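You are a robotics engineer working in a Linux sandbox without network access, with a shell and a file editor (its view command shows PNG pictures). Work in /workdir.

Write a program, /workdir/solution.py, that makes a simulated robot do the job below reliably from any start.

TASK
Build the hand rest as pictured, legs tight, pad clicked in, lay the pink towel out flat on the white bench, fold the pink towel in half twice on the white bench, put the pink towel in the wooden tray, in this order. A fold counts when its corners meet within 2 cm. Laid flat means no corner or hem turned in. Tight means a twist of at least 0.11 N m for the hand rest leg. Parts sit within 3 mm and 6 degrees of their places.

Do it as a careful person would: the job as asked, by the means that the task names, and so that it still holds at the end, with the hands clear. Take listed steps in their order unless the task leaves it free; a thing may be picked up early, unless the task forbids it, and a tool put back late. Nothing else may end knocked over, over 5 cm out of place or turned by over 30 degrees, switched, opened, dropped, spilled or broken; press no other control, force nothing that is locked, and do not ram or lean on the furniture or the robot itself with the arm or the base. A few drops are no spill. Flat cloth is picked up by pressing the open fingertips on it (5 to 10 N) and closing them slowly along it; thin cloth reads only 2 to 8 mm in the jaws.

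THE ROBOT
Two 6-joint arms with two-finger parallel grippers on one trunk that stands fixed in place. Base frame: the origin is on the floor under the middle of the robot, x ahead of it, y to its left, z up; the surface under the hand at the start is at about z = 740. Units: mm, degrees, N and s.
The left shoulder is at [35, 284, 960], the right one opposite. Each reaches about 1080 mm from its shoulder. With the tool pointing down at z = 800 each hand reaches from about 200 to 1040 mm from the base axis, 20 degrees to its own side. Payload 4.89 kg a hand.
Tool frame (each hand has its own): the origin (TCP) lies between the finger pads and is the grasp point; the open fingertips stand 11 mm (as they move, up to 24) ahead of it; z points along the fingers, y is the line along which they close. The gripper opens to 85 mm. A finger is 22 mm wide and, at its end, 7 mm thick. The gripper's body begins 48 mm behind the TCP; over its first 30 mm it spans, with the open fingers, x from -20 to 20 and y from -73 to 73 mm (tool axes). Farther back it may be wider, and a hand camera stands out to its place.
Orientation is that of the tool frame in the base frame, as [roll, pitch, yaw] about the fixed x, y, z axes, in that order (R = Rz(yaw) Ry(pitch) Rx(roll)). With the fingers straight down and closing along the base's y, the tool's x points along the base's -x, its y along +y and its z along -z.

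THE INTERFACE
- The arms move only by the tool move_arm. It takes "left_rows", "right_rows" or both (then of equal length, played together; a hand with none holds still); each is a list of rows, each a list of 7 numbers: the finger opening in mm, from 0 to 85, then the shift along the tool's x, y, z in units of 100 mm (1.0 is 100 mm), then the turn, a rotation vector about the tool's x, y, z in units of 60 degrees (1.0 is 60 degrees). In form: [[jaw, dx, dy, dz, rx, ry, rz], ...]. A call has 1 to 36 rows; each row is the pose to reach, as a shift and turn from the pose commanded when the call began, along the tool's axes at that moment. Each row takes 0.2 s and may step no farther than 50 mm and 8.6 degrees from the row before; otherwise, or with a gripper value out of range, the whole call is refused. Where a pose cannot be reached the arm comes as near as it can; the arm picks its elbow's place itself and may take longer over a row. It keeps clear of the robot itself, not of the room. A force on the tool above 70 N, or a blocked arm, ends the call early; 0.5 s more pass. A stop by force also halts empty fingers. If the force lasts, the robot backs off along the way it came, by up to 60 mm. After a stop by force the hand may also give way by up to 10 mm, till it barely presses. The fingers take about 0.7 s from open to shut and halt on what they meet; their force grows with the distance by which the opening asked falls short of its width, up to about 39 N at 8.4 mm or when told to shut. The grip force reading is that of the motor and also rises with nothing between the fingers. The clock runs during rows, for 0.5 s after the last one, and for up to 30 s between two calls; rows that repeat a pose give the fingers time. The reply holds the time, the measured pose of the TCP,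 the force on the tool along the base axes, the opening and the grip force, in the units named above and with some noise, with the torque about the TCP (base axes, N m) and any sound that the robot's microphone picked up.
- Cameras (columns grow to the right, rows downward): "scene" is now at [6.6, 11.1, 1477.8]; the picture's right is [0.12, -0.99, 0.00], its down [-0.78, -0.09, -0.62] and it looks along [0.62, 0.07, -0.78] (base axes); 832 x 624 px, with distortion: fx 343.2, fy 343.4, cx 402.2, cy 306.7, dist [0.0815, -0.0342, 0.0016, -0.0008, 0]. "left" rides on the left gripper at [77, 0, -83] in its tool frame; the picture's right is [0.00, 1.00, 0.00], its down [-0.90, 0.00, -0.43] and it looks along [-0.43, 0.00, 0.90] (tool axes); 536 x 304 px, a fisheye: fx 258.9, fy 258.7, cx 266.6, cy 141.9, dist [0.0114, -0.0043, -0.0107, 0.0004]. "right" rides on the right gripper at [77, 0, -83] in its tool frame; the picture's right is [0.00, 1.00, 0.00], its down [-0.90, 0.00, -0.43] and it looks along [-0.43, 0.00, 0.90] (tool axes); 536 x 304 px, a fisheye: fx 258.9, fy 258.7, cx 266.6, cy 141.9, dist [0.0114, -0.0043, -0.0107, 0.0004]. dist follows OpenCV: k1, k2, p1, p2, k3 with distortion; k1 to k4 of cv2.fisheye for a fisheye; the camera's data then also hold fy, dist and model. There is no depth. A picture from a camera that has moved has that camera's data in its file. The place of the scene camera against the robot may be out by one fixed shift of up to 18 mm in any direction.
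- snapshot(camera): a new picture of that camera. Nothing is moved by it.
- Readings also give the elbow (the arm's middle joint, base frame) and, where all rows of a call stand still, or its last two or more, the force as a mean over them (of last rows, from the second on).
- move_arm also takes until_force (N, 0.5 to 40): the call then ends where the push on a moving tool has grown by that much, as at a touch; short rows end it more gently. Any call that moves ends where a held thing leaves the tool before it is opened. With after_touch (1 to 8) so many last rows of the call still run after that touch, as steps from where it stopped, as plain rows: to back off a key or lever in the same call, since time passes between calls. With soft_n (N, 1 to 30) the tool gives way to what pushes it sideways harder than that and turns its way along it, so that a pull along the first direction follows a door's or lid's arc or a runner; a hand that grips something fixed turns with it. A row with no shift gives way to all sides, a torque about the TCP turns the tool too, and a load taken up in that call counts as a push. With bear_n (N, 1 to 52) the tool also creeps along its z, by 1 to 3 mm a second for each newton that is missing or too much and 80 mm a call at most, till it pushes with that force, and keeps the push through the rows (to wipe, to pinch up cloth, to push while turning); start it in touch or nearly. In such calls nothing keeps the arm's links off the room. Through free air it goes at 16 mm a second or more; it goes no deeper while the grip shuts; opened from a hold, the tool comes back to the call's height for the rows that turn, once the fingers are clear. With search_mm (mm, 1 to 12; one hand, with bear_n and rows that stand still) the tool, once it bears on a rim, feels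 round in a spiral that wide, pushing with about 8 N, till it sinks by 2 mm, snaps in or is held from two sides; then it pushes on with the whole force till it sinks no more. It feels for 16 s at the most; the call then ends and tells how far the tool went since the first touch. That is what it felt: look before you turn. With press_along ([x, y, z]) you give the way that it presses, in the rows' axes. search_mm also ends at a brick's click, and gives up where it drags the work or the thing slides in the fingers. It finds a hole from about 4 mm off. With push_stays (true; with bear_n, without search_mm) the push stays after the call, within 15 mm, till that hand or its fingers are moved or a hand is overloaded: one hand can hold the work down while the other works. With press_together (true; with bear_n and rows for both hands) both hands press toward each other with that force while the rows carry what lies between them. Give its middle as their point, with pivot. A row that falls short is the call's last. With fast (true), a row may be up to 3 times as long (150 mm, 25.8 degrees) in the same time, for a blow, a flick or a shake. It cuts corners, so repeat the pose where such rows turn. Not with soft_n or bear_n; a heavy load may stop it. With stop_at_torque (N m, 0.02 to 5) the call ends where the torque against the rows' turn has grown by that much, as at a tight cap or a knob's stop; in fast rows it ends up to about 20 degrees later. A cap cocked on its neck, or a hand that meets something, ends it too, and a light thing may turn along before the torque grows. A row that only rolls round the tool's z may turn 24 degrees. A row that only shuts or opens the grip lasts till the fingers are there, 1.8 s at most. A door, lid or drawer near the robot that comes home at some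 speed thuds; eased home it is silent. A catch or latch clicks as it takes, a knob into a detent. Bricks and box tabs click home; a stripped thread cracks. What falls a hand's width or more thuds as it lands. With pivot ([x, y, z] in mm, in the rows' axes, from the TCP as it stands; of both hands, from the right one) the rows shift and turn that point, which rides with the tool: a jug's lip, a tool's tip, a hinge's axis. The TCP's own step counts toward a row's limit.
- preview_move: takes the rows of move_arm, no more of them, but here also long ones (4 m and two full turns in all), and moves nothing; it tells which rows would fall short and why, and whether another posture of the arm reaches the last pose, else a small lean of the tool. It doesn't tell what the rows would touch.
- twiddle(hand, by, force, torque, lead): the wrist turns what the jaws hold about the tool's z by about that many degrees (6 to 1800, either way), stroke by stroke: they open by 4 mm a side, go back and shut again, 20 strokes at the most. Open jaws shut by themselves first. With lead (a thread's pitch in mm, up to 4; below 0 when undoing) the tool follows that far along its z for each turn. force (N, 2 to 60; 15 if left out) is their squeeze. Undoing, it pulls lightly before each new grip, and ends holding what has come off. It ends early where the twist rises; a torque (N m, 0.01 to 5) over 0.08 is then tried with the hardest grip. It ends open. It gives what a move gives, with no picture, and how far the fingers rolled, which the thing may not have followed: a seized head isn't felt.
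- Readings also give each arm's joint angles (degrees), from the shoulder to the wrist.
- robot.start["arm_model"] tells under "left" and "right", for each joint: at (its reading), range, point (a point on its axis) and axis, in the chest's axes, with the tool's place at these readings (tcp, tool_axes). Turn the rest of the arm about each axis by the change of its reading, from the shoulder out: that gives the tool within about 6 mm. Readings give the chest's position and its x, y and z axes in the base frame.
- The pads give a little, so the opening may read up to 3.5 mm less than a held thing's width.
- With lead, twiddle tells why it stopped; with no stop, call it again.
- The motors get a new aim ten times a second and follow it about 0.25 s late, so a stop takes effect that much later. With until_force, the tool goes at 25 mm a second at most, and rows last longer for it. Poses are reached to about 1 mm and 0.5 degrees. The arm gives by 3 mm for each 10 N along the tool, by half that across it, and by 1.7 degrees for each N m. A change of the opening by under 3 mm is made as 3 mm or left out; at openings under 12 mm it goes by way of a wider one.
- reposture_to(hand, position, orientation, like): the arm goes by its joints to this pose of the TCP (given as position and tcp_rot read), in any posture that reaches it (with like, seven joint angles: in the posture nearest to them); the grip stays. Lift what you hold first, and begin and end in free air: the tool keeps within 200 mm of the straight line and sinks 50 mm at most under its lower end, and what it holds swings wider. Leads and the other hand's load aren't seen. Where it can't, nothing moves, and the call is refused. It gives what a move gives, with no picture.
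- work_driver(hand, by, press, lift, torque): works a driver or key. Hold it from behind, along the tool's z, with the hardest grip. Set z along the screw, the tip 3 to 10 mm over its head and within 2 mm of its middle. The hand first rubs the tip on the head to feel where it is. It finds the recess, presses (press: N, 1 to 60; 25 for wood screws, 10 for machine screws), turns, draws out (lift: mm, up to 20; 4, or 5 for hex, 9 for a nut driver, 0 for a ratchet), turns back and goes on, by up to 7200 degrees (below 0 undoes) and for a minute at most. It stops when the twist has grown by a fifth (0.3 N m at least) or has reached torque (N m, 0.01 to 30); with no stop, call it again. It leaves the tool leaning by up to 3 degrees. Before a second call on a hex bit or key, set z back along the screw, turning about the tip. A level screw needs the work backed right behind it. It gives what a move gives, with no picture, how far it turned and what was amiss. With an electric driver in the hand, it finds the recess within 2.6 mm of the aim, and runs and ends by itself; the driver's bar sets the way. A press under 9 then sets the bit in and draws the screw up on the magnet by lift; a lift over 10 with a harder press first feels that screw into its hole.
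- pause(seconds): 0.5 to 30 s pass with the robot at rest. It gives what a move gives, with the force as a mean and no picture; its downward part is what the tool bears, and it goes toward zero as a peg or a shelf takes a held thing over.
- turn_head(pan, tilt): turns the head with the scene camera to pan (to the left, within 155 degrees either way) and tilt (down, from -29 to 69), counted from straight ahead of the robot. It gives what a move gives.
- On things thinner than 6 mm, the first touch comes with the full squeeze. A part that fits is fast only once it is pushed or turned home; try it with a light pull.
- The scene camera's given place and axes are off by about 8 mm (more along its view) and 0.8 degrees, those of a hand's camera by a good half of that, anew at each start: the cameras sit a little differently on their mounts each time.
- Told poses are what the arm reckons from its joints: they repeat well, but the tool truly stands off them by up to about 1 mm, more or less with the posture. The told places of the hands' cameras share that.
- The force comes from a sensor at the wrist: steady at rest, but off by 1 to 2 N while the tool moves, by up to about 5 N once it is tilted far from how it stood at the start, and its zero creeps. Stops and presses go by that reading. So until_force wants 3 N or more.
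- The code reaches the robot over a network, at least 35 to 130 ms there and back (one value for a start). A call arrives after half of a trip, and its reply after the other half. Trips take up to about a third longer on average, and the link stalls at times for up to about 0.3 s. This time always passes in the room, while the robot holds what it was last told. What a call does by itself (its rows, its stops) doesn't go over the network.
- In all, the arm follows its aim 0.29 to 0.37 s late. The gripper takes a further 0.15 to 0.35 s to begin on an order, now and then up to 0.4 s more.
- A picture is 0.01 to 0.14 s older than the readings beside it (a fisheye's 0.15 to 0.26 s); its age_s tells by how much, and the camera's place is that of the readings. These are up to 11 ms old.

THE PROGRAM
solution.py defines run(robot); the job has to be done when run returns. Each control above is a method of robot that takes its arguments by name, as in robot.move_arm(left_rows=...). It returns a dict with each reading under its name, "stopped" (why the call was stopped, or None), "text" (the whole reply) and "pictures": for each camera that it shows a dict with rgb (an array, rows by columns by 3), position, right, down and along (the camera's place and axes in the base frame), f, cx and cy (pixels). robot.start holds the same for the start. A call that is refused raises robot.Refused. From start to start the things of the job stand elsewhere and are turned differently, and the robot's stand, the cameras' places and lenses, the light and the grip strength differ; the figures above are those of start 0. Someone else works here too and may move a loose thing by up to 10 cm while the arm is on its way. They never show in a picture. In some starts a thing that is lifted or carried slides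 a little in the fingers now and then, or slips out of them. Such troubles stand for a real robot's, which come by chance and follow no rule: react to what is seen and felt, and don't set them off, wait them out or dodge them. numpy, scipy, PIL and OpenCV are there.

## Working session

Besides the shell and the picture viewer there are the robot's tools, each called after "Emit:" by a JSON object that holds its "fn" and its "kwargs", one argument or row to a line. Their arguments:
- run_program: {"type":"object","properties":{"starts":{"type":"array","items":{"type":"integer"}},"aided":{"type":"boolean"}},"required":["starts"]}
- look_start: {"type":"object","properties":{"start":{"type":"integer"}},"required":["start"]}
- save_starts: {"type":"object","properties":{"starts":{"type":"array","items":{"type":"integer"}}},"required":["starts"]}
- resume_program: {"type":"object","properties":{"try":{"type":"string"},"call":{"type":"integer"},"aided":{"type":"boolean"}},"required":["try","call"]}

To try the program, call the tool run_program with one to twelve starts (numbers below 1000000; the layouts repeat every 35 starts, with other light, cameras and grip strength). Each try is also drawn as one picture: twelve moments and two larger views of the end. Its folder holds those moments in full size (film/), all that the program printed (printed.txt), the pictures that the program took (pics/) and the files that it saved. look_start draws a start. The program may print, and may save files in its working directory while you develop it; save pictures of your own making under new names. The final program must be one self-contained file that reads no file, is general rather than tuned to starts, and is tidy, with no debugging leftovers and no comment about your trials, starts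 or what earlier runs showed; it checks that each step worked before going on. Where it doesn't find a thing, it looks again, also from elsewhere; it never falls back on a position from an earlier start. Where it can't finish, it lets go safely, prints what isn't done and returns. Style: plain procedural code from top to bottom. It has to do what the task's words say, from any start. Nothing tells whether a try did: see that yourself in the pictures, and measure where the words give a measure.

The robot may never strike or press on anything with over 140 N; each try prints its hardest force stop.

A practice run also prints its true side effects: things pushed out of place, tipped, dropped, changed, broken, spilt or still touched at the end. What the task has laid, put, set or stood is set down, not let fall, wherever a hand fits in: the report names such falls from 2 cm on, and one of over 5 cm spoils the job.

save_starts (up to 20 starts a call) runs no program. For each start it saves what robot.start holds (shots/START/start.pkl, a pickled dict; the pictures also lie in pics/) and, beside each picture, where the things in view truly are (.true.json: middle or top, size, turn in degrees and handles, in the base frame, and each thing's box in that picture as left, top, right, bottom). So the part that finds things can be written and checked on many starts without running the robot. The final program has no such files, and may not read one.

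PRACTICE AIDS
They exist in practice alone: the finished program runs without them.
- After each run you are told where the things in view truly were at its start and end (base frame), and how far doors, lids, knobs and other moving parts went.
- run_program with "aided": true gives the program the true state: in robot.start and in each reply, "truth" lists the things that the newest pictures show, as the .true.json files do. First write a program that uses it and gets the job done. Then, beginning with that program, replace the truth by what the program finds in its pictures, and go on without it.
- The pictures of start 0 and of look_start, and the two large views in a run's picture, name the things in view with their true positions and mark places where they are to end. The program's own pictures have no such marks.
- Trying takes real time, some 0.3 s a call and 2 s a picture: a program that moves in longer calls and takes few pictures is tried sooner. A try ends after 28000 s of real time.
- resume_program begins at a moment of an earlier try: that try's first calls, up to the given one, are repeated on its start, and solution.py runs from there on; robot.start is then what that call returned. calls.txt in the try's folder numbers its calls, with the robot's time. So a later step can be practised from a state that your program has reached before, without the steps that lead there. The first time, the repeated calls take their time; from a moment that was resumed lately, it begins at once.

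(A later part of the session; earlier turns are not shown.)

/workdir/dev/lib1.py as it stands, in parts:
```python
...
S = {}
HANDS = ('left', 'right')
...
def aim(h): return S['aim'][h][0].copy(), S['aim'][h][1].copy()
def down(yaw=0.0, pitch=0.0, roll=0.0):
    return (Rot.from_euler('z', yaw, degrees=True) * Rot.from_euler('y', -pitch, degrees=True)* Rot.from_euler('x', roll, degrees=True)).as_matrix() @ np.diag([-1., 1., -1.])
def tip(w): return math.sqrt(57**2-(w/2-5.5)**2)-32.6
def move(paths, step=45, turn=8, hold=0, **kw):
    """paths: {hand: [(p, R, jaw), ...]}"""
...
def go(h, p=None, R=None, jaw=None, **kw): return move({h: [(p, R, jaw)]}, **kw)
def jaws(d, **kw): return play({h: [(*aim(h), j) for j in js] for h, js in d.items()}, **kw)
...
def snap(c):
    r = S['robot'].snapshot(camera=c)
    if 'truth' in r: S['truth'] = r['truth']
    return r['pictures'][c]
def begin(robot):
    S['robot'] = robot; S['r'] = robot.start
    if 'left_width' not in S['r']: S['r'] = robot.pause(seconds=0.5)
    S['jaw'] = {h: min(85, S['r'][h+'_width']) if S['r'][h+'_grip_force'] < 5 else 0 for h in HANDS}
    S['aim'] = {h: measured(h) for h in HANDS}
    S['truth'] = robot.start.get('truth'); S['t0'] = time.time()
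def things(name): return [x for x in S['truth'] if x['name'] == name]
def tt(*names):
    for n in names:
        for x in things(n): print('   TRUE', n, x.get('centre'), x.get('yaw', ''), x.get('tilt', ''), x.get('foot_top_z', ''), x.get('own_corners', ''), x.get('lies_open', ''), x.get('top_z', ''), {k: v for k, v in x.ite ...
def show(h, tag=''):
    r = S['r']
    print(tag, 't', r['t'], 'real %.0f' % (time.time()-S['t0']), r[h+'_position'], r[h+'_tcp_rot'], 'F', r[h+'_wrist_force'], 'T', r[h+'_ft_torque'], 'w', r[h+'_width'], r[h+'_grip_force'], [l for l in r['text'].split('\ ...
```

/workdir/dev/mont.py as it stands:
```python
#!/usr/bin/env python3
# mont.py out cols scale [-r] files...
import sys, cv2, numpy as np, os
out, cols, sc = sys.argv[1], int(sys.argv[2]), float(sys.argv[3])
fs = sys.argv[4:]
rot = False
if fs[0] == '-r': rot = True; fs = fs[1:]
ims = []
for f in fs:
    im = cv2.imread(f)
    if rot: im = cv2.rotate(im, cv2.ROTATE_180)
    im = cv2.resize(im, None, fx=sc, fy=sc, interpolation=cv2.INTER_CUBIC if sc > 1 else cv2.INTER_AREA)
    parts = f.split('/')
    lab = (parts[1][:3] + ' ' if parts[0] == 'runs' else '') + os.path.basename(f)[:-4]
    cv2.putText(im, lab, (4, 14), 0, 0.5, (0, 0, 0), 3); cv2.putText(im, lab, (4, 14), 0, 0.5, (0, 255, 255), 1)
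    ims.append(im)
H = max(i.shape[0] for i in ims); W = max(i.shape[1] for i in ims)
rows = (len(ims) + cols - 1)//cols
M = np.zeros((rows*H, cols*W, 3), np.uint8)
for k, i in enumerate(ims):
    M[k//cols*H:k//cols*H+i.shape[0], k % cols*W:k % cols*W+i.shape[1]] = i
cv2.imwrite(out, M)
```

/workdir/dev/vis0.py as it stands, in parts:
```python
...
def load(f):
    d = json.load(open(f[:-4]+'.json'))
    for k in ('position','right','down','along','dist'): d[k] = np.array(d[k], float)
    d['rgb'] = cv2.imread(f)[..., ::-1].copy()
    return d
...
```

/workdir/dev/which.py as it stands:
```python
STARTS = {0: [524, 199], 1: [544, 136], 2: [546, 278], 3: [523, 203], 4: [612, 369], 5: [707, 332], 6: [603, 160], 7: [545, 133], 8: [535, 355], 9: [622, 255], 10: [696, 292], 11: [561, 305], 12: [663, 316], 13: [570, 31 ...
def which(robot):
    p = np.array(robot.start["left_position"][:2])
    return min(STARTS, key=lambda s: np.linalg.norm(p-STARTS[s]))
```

View /workdir/w/a.png

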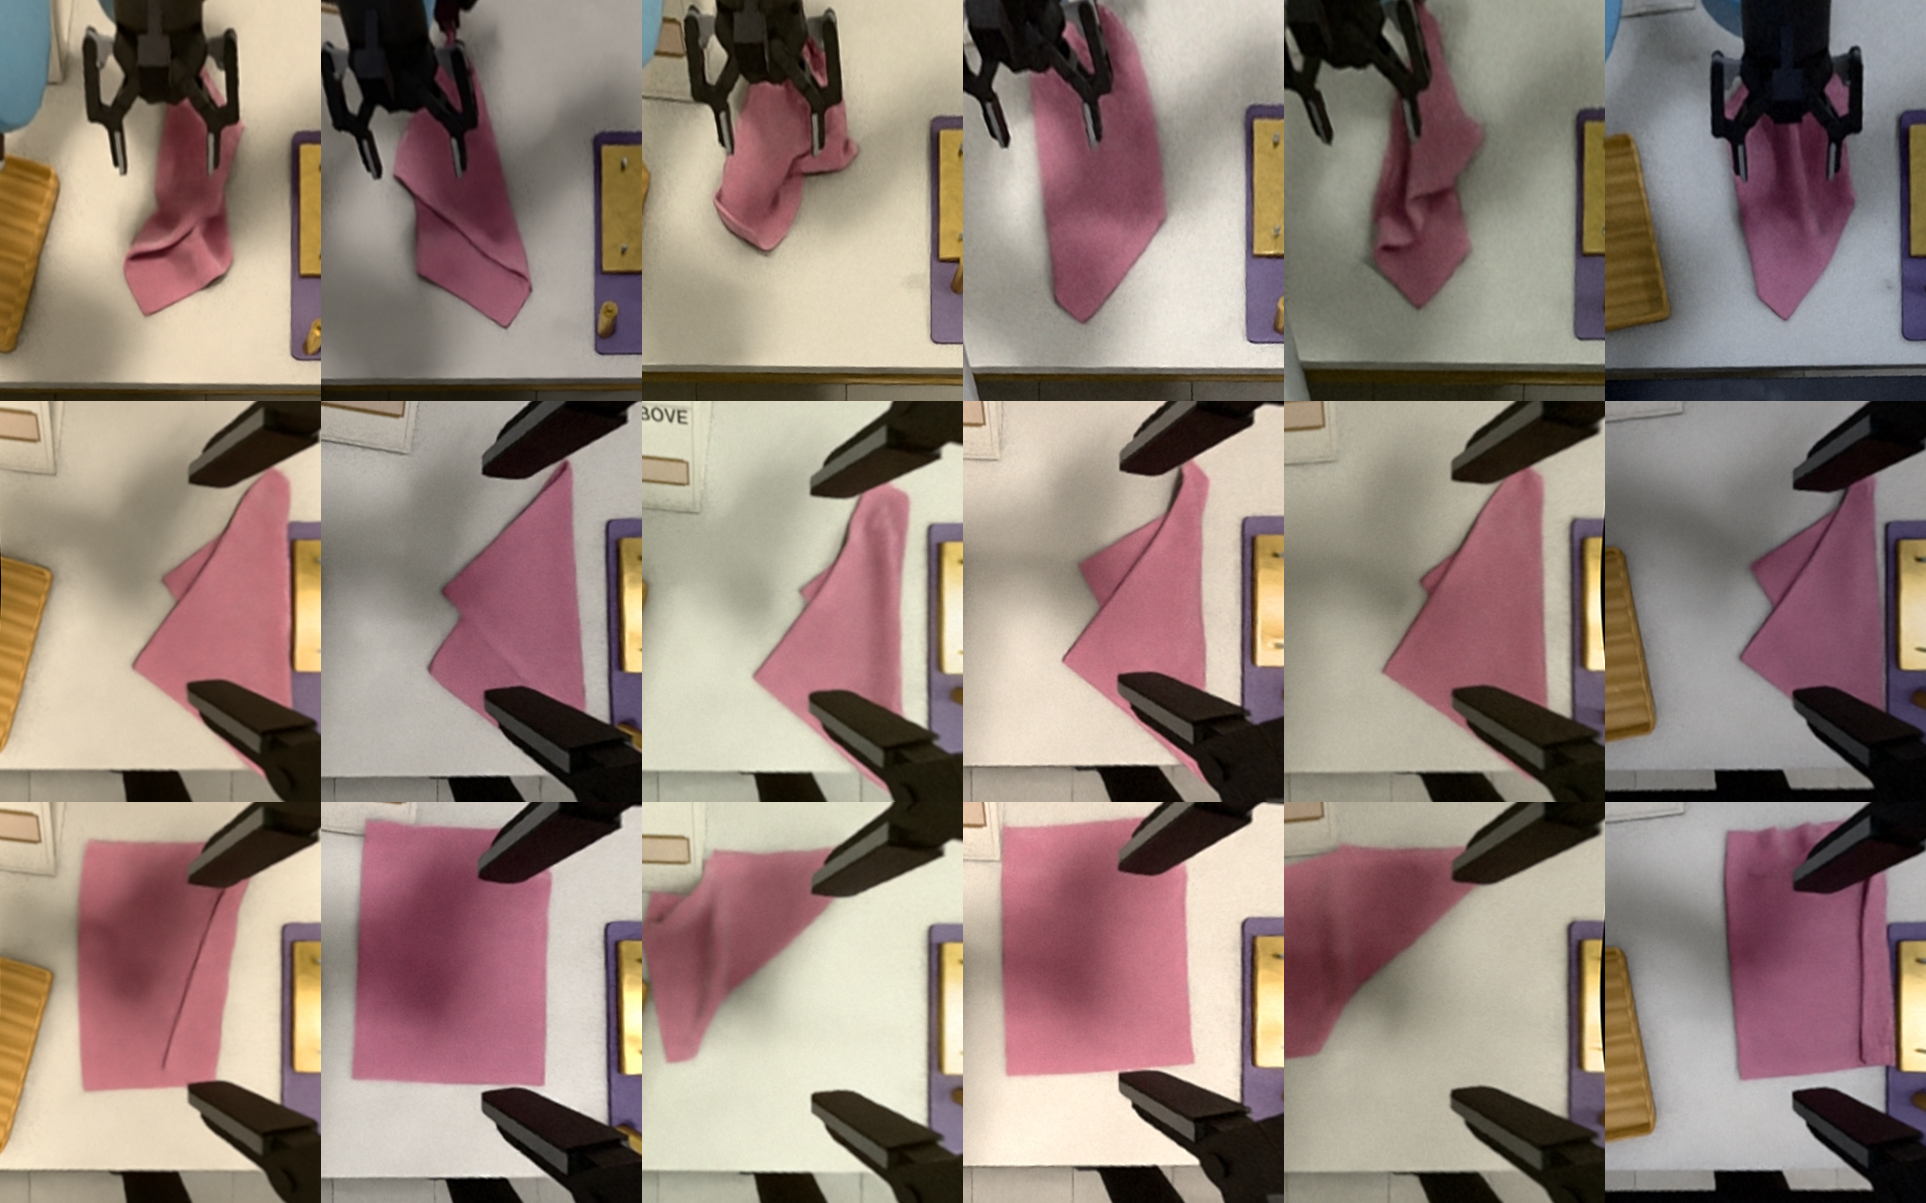

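```bash
cd /workdir; cat >> dev/vis0.py <<'EOF'
def truth(s):
    T = {}
    for cam in ('left', 'right', 'scene'):
        U = {}
        for t in json.load(open(f'/workdir/shots/{s}/pics/000_{cam}.true.json'))['things']:
            if 'centre' in t or t['name'] == 'white bench': U.setdefault(t['name'], []).append(t)
        T.update(U)
    return T
def boxpts(t):
    a = np.radians(t['yaw']); R = np.array([[np.cos(a), -np.sin(a)], [np.sin(a), np.cos(a)]])
    return np.array([[1, 1], [1, -1], [-1, -1], [-1, 1]])*np.array(t['size'][:2])/2 @ R.T + t['centre'][:2]
EOF
python3 -c "
import sys,glob; sys.path.insert(0,'dev')
from vis0 import *
ims=[]
for s in range(35):
    T=truth(s); b=np.array(T['purple work board'][0]['centre'][:2]); o=b+[-200,135]
    im=np.full((200,250,3),255,np.uint8)
    def px(p): p=np.asarray(p)-o; return np.c_[210-p[:,1]/3,195-p[:,0]/3].astype(np.int32)
    for n,c in (('wooden tray',(0,120,200)),('leaflet',(0,0,0)),('hand rest base',(0,160,160)),('purple work board',(160,0,120))):
        if n in T: cv2.polylines(im,[px(boxpts(T[n][0]))],True,c,1)
    cv2.polylines(im,[px(o+np.array([[20,20],[388,20],[388,300],[20,300]]))],True,(180,100,255),1)
    cv2.circle(im,tuple(px([T['pink towel'][0]['centre'][:2]])[0].tolist()),3,(180,100,255),-1)
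    cv2.putText(im,'%d xe%d y%d w%d'%(s,o[0],o[1],boxpts(T['wooden tray'][0])[:,1].min()-o[1]),(85,12),0,0.4,(0,0,255),1)
    cv2.rectangle(im,(0,0),(249,199),(200,200,200),1)
    ims.append(im)
cv2.imwrite('w/a.png',np.vstack([np.hstack(ims[i*7:i*7+7]) for i in range(5)]))
"; grep -A1 -E "^(hang|strip)" runs/006_start5/printed.txt | cut -c1-200;  grep -E "^(bear|pinch|edge)" runs/006_start6/printed.txt | tail -7| cut -c1-170; dev/mont.py w/b.png 2 0.8 runs/006_start6/pics/*35_right.png runs/006_start6/pics/03[67]_scene.png
```

```text
hang t 16.6 real 75 [369.0, 99.2, 1247.2] [-179.8, 0.0, 9.8] F [-0.1, 0.3, -0.6] T [-0.04, -0.04, 0.01] w 5.3 3.4 []
   TRUE pink towel [346.0, 91.0, 1069.0]    [[398.0, 111.0, 1215.0], [433.0, 108.0, 988.0], [283.0, 64.0, 898.0], [394.0, 105.0, 1038.0]] 0.13 1246.0 {}
strip t 21.9 real 110 [788.8, 97.9, 797.1] [-179.9, -19.8, 9.9] F [1.1, 0.9, -1.2] T [-0.06, 0.12, -0.03] w 5.3 3.4 []
   TRUE pink towel [640.0, 107.0, 756.0]    [[828.0, 104.0, 774.0], [668.0, 126.0, 743.0], [460.0, 146.0, 790.0], [633.0, 82.0, 749.0]] 0.4 790.0 {}
pinch t 40.5 real 200 [283.2, 13.3, 767.5] [-179.8, 0.2, -179.1] F [-0.7, 0.0, 5.6] T [-0.11, 0.01, -0.02] w 7.2 5.7 []
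bear t 61.4 real 327 [367.5, 39.8, 768.8] [-179.9, 0.1, 51.8] F [-0.4, -0.6, 1.2] T [0.09, -0.05, 0.01] w 40.3 0.2 []
bear t 61.4 real 327 [218.5, -149.4, 768.3] [-179.9, 0.2, -128.1] F [-0.8, -0.3, 6.6] T [-0.2, -0.07, -0.01] w 39.9 0.7 []
pinch t 73.5 real 389 [368.2, 39.8, 767.3] [-180.0, 0.2, 51.8] F [-0.9, -0.6, 3.0] T [0.0, -0.11, 0.0] w 5.7 8.1 ['stops so far: 1, the hardest at 70 N', 'stopped in row 
pinch t 73.5 real 399 [219.1, -148.4, 766.9] [179.8, 0.2, -128.2] F [2.7, 2.3, 2.9] T [-0.2, 0.25, 0.01] w 5.3 7.4 ['stops so far: 1, the hardest at 70 N', 'stopped in ro
edge t 74.9 real 412 [368.1, 39.6, 768.3] [-179.9, 0.2, 51.7] F [-0.3, -0.5, 1.6] T [0.08, -0.07, 0.02] w 5.7 6.8 ['stops so far: 2, the hardest at 70 N', 'stopped in row
edge t 74.9 real 412 [218.3, -149.4, 765.0] [179.7, 0.0, -128.2] F [0.7, 0.4, 0.4] T [-0.03, 0.07, -0.01] w 5.3 7.1 ['stops so far: 2, the hardest at 70 N', 'stopped in r
```

View /workdir/w/a.png

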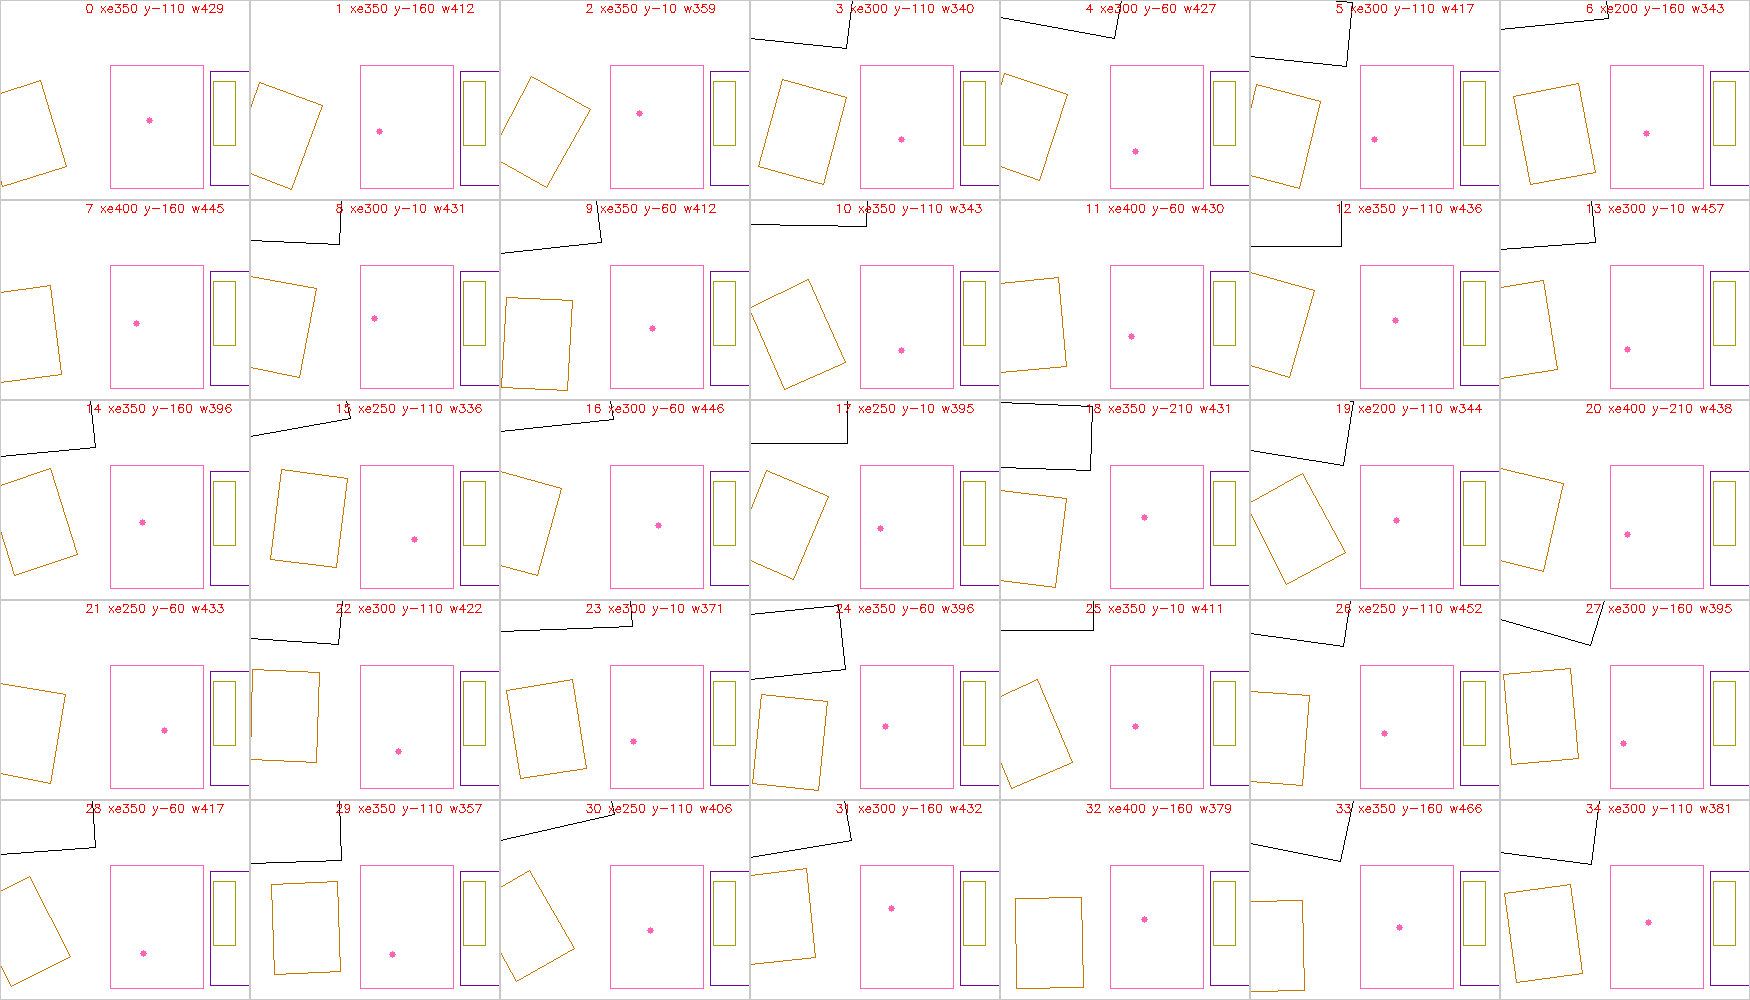

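View /workdir/w/b.png

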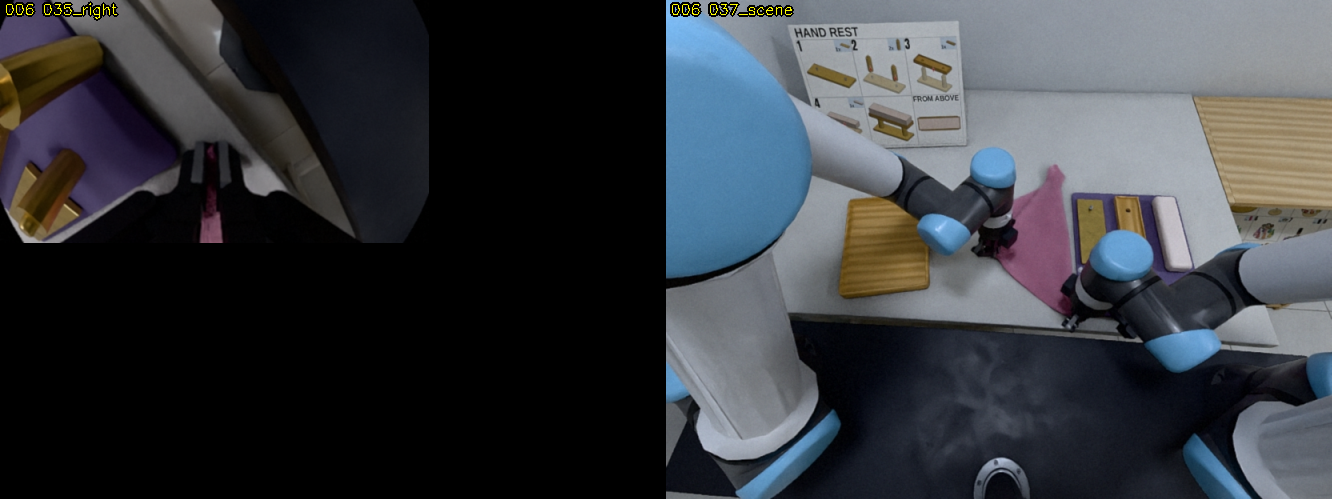

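```bash
cd /workdir/dev; cat > logp.py <<'EOF'
_print = print
def print(*a):
    with open('log.txt', 'a') as f: _print(*a, file=f)
EOF
cat > e5.py <<'EOF'
def unit(v): v = np.asarray(v, float); return v/np.linalg.norm(v)
def ang(v): return math.degrees(math.atan2(v[1], v[0]))
def wrap(a): return (a+180) % 360-180
def corners(cam='scene'):
    snap(cam); tt('pink towel')
    if not things('pink towel'): snap('scene'); tt('pink towel')
    return np.array(things('pink towel')[0]['own_corners'])
def pinch(spots, w=40, force=6, top=745, pic=False):
    move({h: [([*g, 880], R, w), ([*g, top+tip(w)+2], None, None, 30)] for h, (g, R) in spots.items()})
    jaws({h: [w]*2+list(np.arange(w-10, 14, -10))+[0] for h in spots}, bear_n=force)
    for h in spots:
        show(h, 'pinch')
        if pic: snap(h)
def look(c, z=1000):
    move({'left': [([*aim('left')[0][:2], max(900, aim('left')[0][2])],), ([c[0]+60, c[1], z], down(0, -15), 85)], 'right': [([*aim('right')[0][:2], max(900, aim('right')[0][2])],), ([450, S['yb']-120, 1000], down(0), 85)]})
    C = corners('left'); snap('scene'); return C
def run(robot):
    begin(robot); k = which(robot)
    V = [3, 4, 5, 6, 8, 13, 19, 20, 24, 15, 25, 11].index(k)
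    w1, b1 = [(40, 15), (30, 12), (40, 8)][V % 3]; lean1 = [0, 30][V//3 % 2]
    w2, b2 = [(50, 30), (50, 20), (64, 38)][V % 3]; lean2 = [0, 30][V//6]; frac = [0.5, 0.4][V//3 % 2]
    ridge = [0, 90][V % 2]
    print('variant', (w1, b1, lean1), (w2, b2, lean2, frac), ridge)
    b = things('purple work board')[0]['centre']; tr = [t for t in things('wooden tray') if 'centre' in t][0]
    a = math.radians(tr['yaw']); ty = tr['centre'][1]-100*abs(math.sin(a))-135*abs(math.cos(a))
    xe = b[0]-200; yb = S['yb'] = b[1]+135; x0 = max(xe+25, 290); yc = yb+140+min(55, (ty-yb-280)*0.6)
    tw = things('pink towel')[0]
    c = np.array(tw['own_corners'][0]); d = unit((np.array(tw['centre'])-c)[:2])
    pinch({'left': (c[:2]+d*18, down(ang(-d)))})
    move({'left': [([*c[:2], 900], None, None, 30), ([x0, yb+130, 1260], down(0, 0), None, 40)]}, hold=3, turn=8.5); show('left', 'hang')
    corners()
    move({'left': [([x0+20, yb+130, 1225],), ([x0+140, yb+130, 1150], None, None, 30), ([x0+500, yb+130, 820], down(0, 25), None, 30)]}); show('left', 'strip')
    go('right', [x0+150, yb+130, 930], down(0, -25))
    C = corners('right')
    d = unit((C[0]-C[2])[:2])
    pinch({'right': (C[2, :2]+d*20, down(ang(d)))})
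    move({'left': [([x0+440, yb+150, 1030], None, None, 30), ([x0+425, yb+270, 1030],)], 'right': [([x0+50, yb+150, 1030], down(0, 0), None, 30), ([x0+15, yb+270, 1030],)]})
    go('right', [x0-30, yb+270, 1030], step=5, until_force=3); show('right', 'stretch'); corners()
    pl, pr = aim('left')[0], aim('right')[0]+[12, 0, 0]
    move({h: [(p+[0, -10, -40],), (p+[0, -70, -90], None, None, 25), (p+[0, -235, -245], None, None, 25)] for h, p in zip(HANDS, (pl, pr))})
    jaws({'left': [50]})
    move({'left': [(aim('left')[0]+[0, 0, 120],), ([x0+240, yb+220, 950], down(0, -15), 85)]})
    C = corners('left'); snap('scene')
    e = unit((C[1]-C[2])[:2]); n = np.array([e[1], -e[0]])
    pinch({'left': (C[1, :2]-e*16+n*15, down(ang(e)))}, pic=True)
    move({'left': [([*aim('left')[0][:2], 920], None, None, 30), ([x0+50, yc+110, 1160], down(70))], 'right': [([*aim('right')[0][:2], 920], None, None, 30), ([x0+50, yc-110, 1160], down(90))]})
    xs = max(x0-60, 235)
    move({'left': [([xs, yc+112, 1160], down(90))], 'right': [([xs, yc-112, 1160],)]})
    move({'left': [([xs, yc+140, 1160],)], 'right': [([xs, yc-140, 1160],)]}, step=3, until_force=3); show('left', 'stretch'); show('right', 'stretch'); corners()
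    ys = {'left': aim('left')[0][1]-4, 'right': aim('right')[0][1]+4}
    move({h: [([xs+15, ys[h], 1120],), ([xs+100, ys[h], 1060], None, None, 20), ([x0+335, ys[h], 785], None, None, 25), ([x0+340, ys[h], 776],)] for h in HANDS})
    show('left', 'laid'); show('right', 'laid')
    jaws({'left': [45], 'right': [45]})
    C = look([x0+184, yc], 1060)
    if things('pink towel')[0]['lies_open'] < 0.9: return
    o = np.argsort(C[:, 0]); near = sorted(o[:2], key=lambda i: -C[i, 1]); far = sorted(o[2:], key=lambda i: -C[i, 1])
    def grips(C, pair, b):
        e = unit((C[pair[0]]-C[pair[1]])[:2]); n = np.array([e[1], -e[0]])
        return {'left': (C[pair[0], :2]-e*16+n*b, down(ang(e))), 'right': (C[pair[1], :2]+e*16+n*b, down(ang(-e)))}
    G = grips(C, far, -b1); pinch(G, w1, pic=True)
    T = grips(C, near, b1+w1)
    move({h: [([*(G[h][0]+(T[h][0]-G[h][0])*f), z], None, None, 25) for f, z in ((0.02, 790), (0.4, 875), (0.6, 875))] for h in HANDS}); show('left', 'mid')
    C = corners('left'); snap('right'); snap('scene')
    T = grips(C, near, b1+w1/2)
    L = Rot.from_euler('y', -lean1, degrees=True).as_matrix()
    def tcp(xy, z, R): return np.array([*xy, z])-R[:, 2]*24
    move({h: [(tcp(T[h][0]+[25, 0], 780, L @ T[h][1]), L @ T[h][1], None, 20), (tcp(T[h][0], 757, L @ T[h][1]), None, None, 12)] for h in HANDS}); show('left', 'land'); show('right', 'land')
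    corners('left')
    jaws({'left': [40], 'right': [40]}); corners('left')
    print('FOLD1'); C = look([x0+100, yc], 950)
    print('ERR1', [(C[f]-C[n_]).tolist() for f, n_ in zip(far, near)])
    s = 1 if lean2 else 0; sg = 1 if s == 0 else -1
    def grip2(C, i, b):
        e = unit((C[near[0]]-C[near[1]])[:2]); n = np.array([e[1], -e[0]])
        return (C[near[i], :2]+C[far[i], :2])/2+n*184*frac+e*b*(1 if i else -1), down(ang(n))
    g, R = grip2(C, s, b2); t0, _ = grip2(C, 1-s, b2+w2/2); C0 = C
    pinch({'left': (g, R)}, w2, 7, 750, True)
    move({'left': [([*(g+(t0-g)*f), z], None, None, 25) for f, z in ((0.02, 795), (0.35, 845), (0.5, 845))]}); show('left', 'mid')
    C = corners('left'); snap('scene')
    t = t0+(C-C0)[near[1-s], :2]
    L = Rot.from_euler('x', -lean2, degrees=True).as_matrix()
    move({'left': [(tcp(t+[0, 15*sg], 800, L @ R), L @ R, None, 20), (tcp(t, 767, L @ R), None, None, 12)]}); show('left', 'land'); corners('left')
    jaws({'left': [w2]}); corners('left')
    print('FOLD2'); C = look(things('pink towel')[0]['centre'], 900)
    print('ERR2', (C-C[near[1-s]]).tolist())
    m = things('pink towel')[0]['centre']
    yaw = ang(-R[:, 0])
    pinch({'left': (m[:2], down(yaw-ridge))}, 85, 8, 765, True)
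    go('left', aim('left')[0]+[0, 0, 130], step=25); show('left', 'lifted'); corners('left'); snap('scene')
    tc = tr['centre']
    move({'left': [([tc[0], tc[1], 890], down(tr['yaw']+90-ridge), None, 30), ([tc[0], tc[1], 795], None, None, 15)]}); show('left', 'in tray'); corners('left')
    jaws({'left': [60, 85]})
    print('TRAY'); C = look(tc, 900)
    print('ERR3', (C-C[near[1-s]]).tolist())
EOF
cat lib1.py logp.py which.py e5.py > ../solution.py
```

```text
(no output)
```

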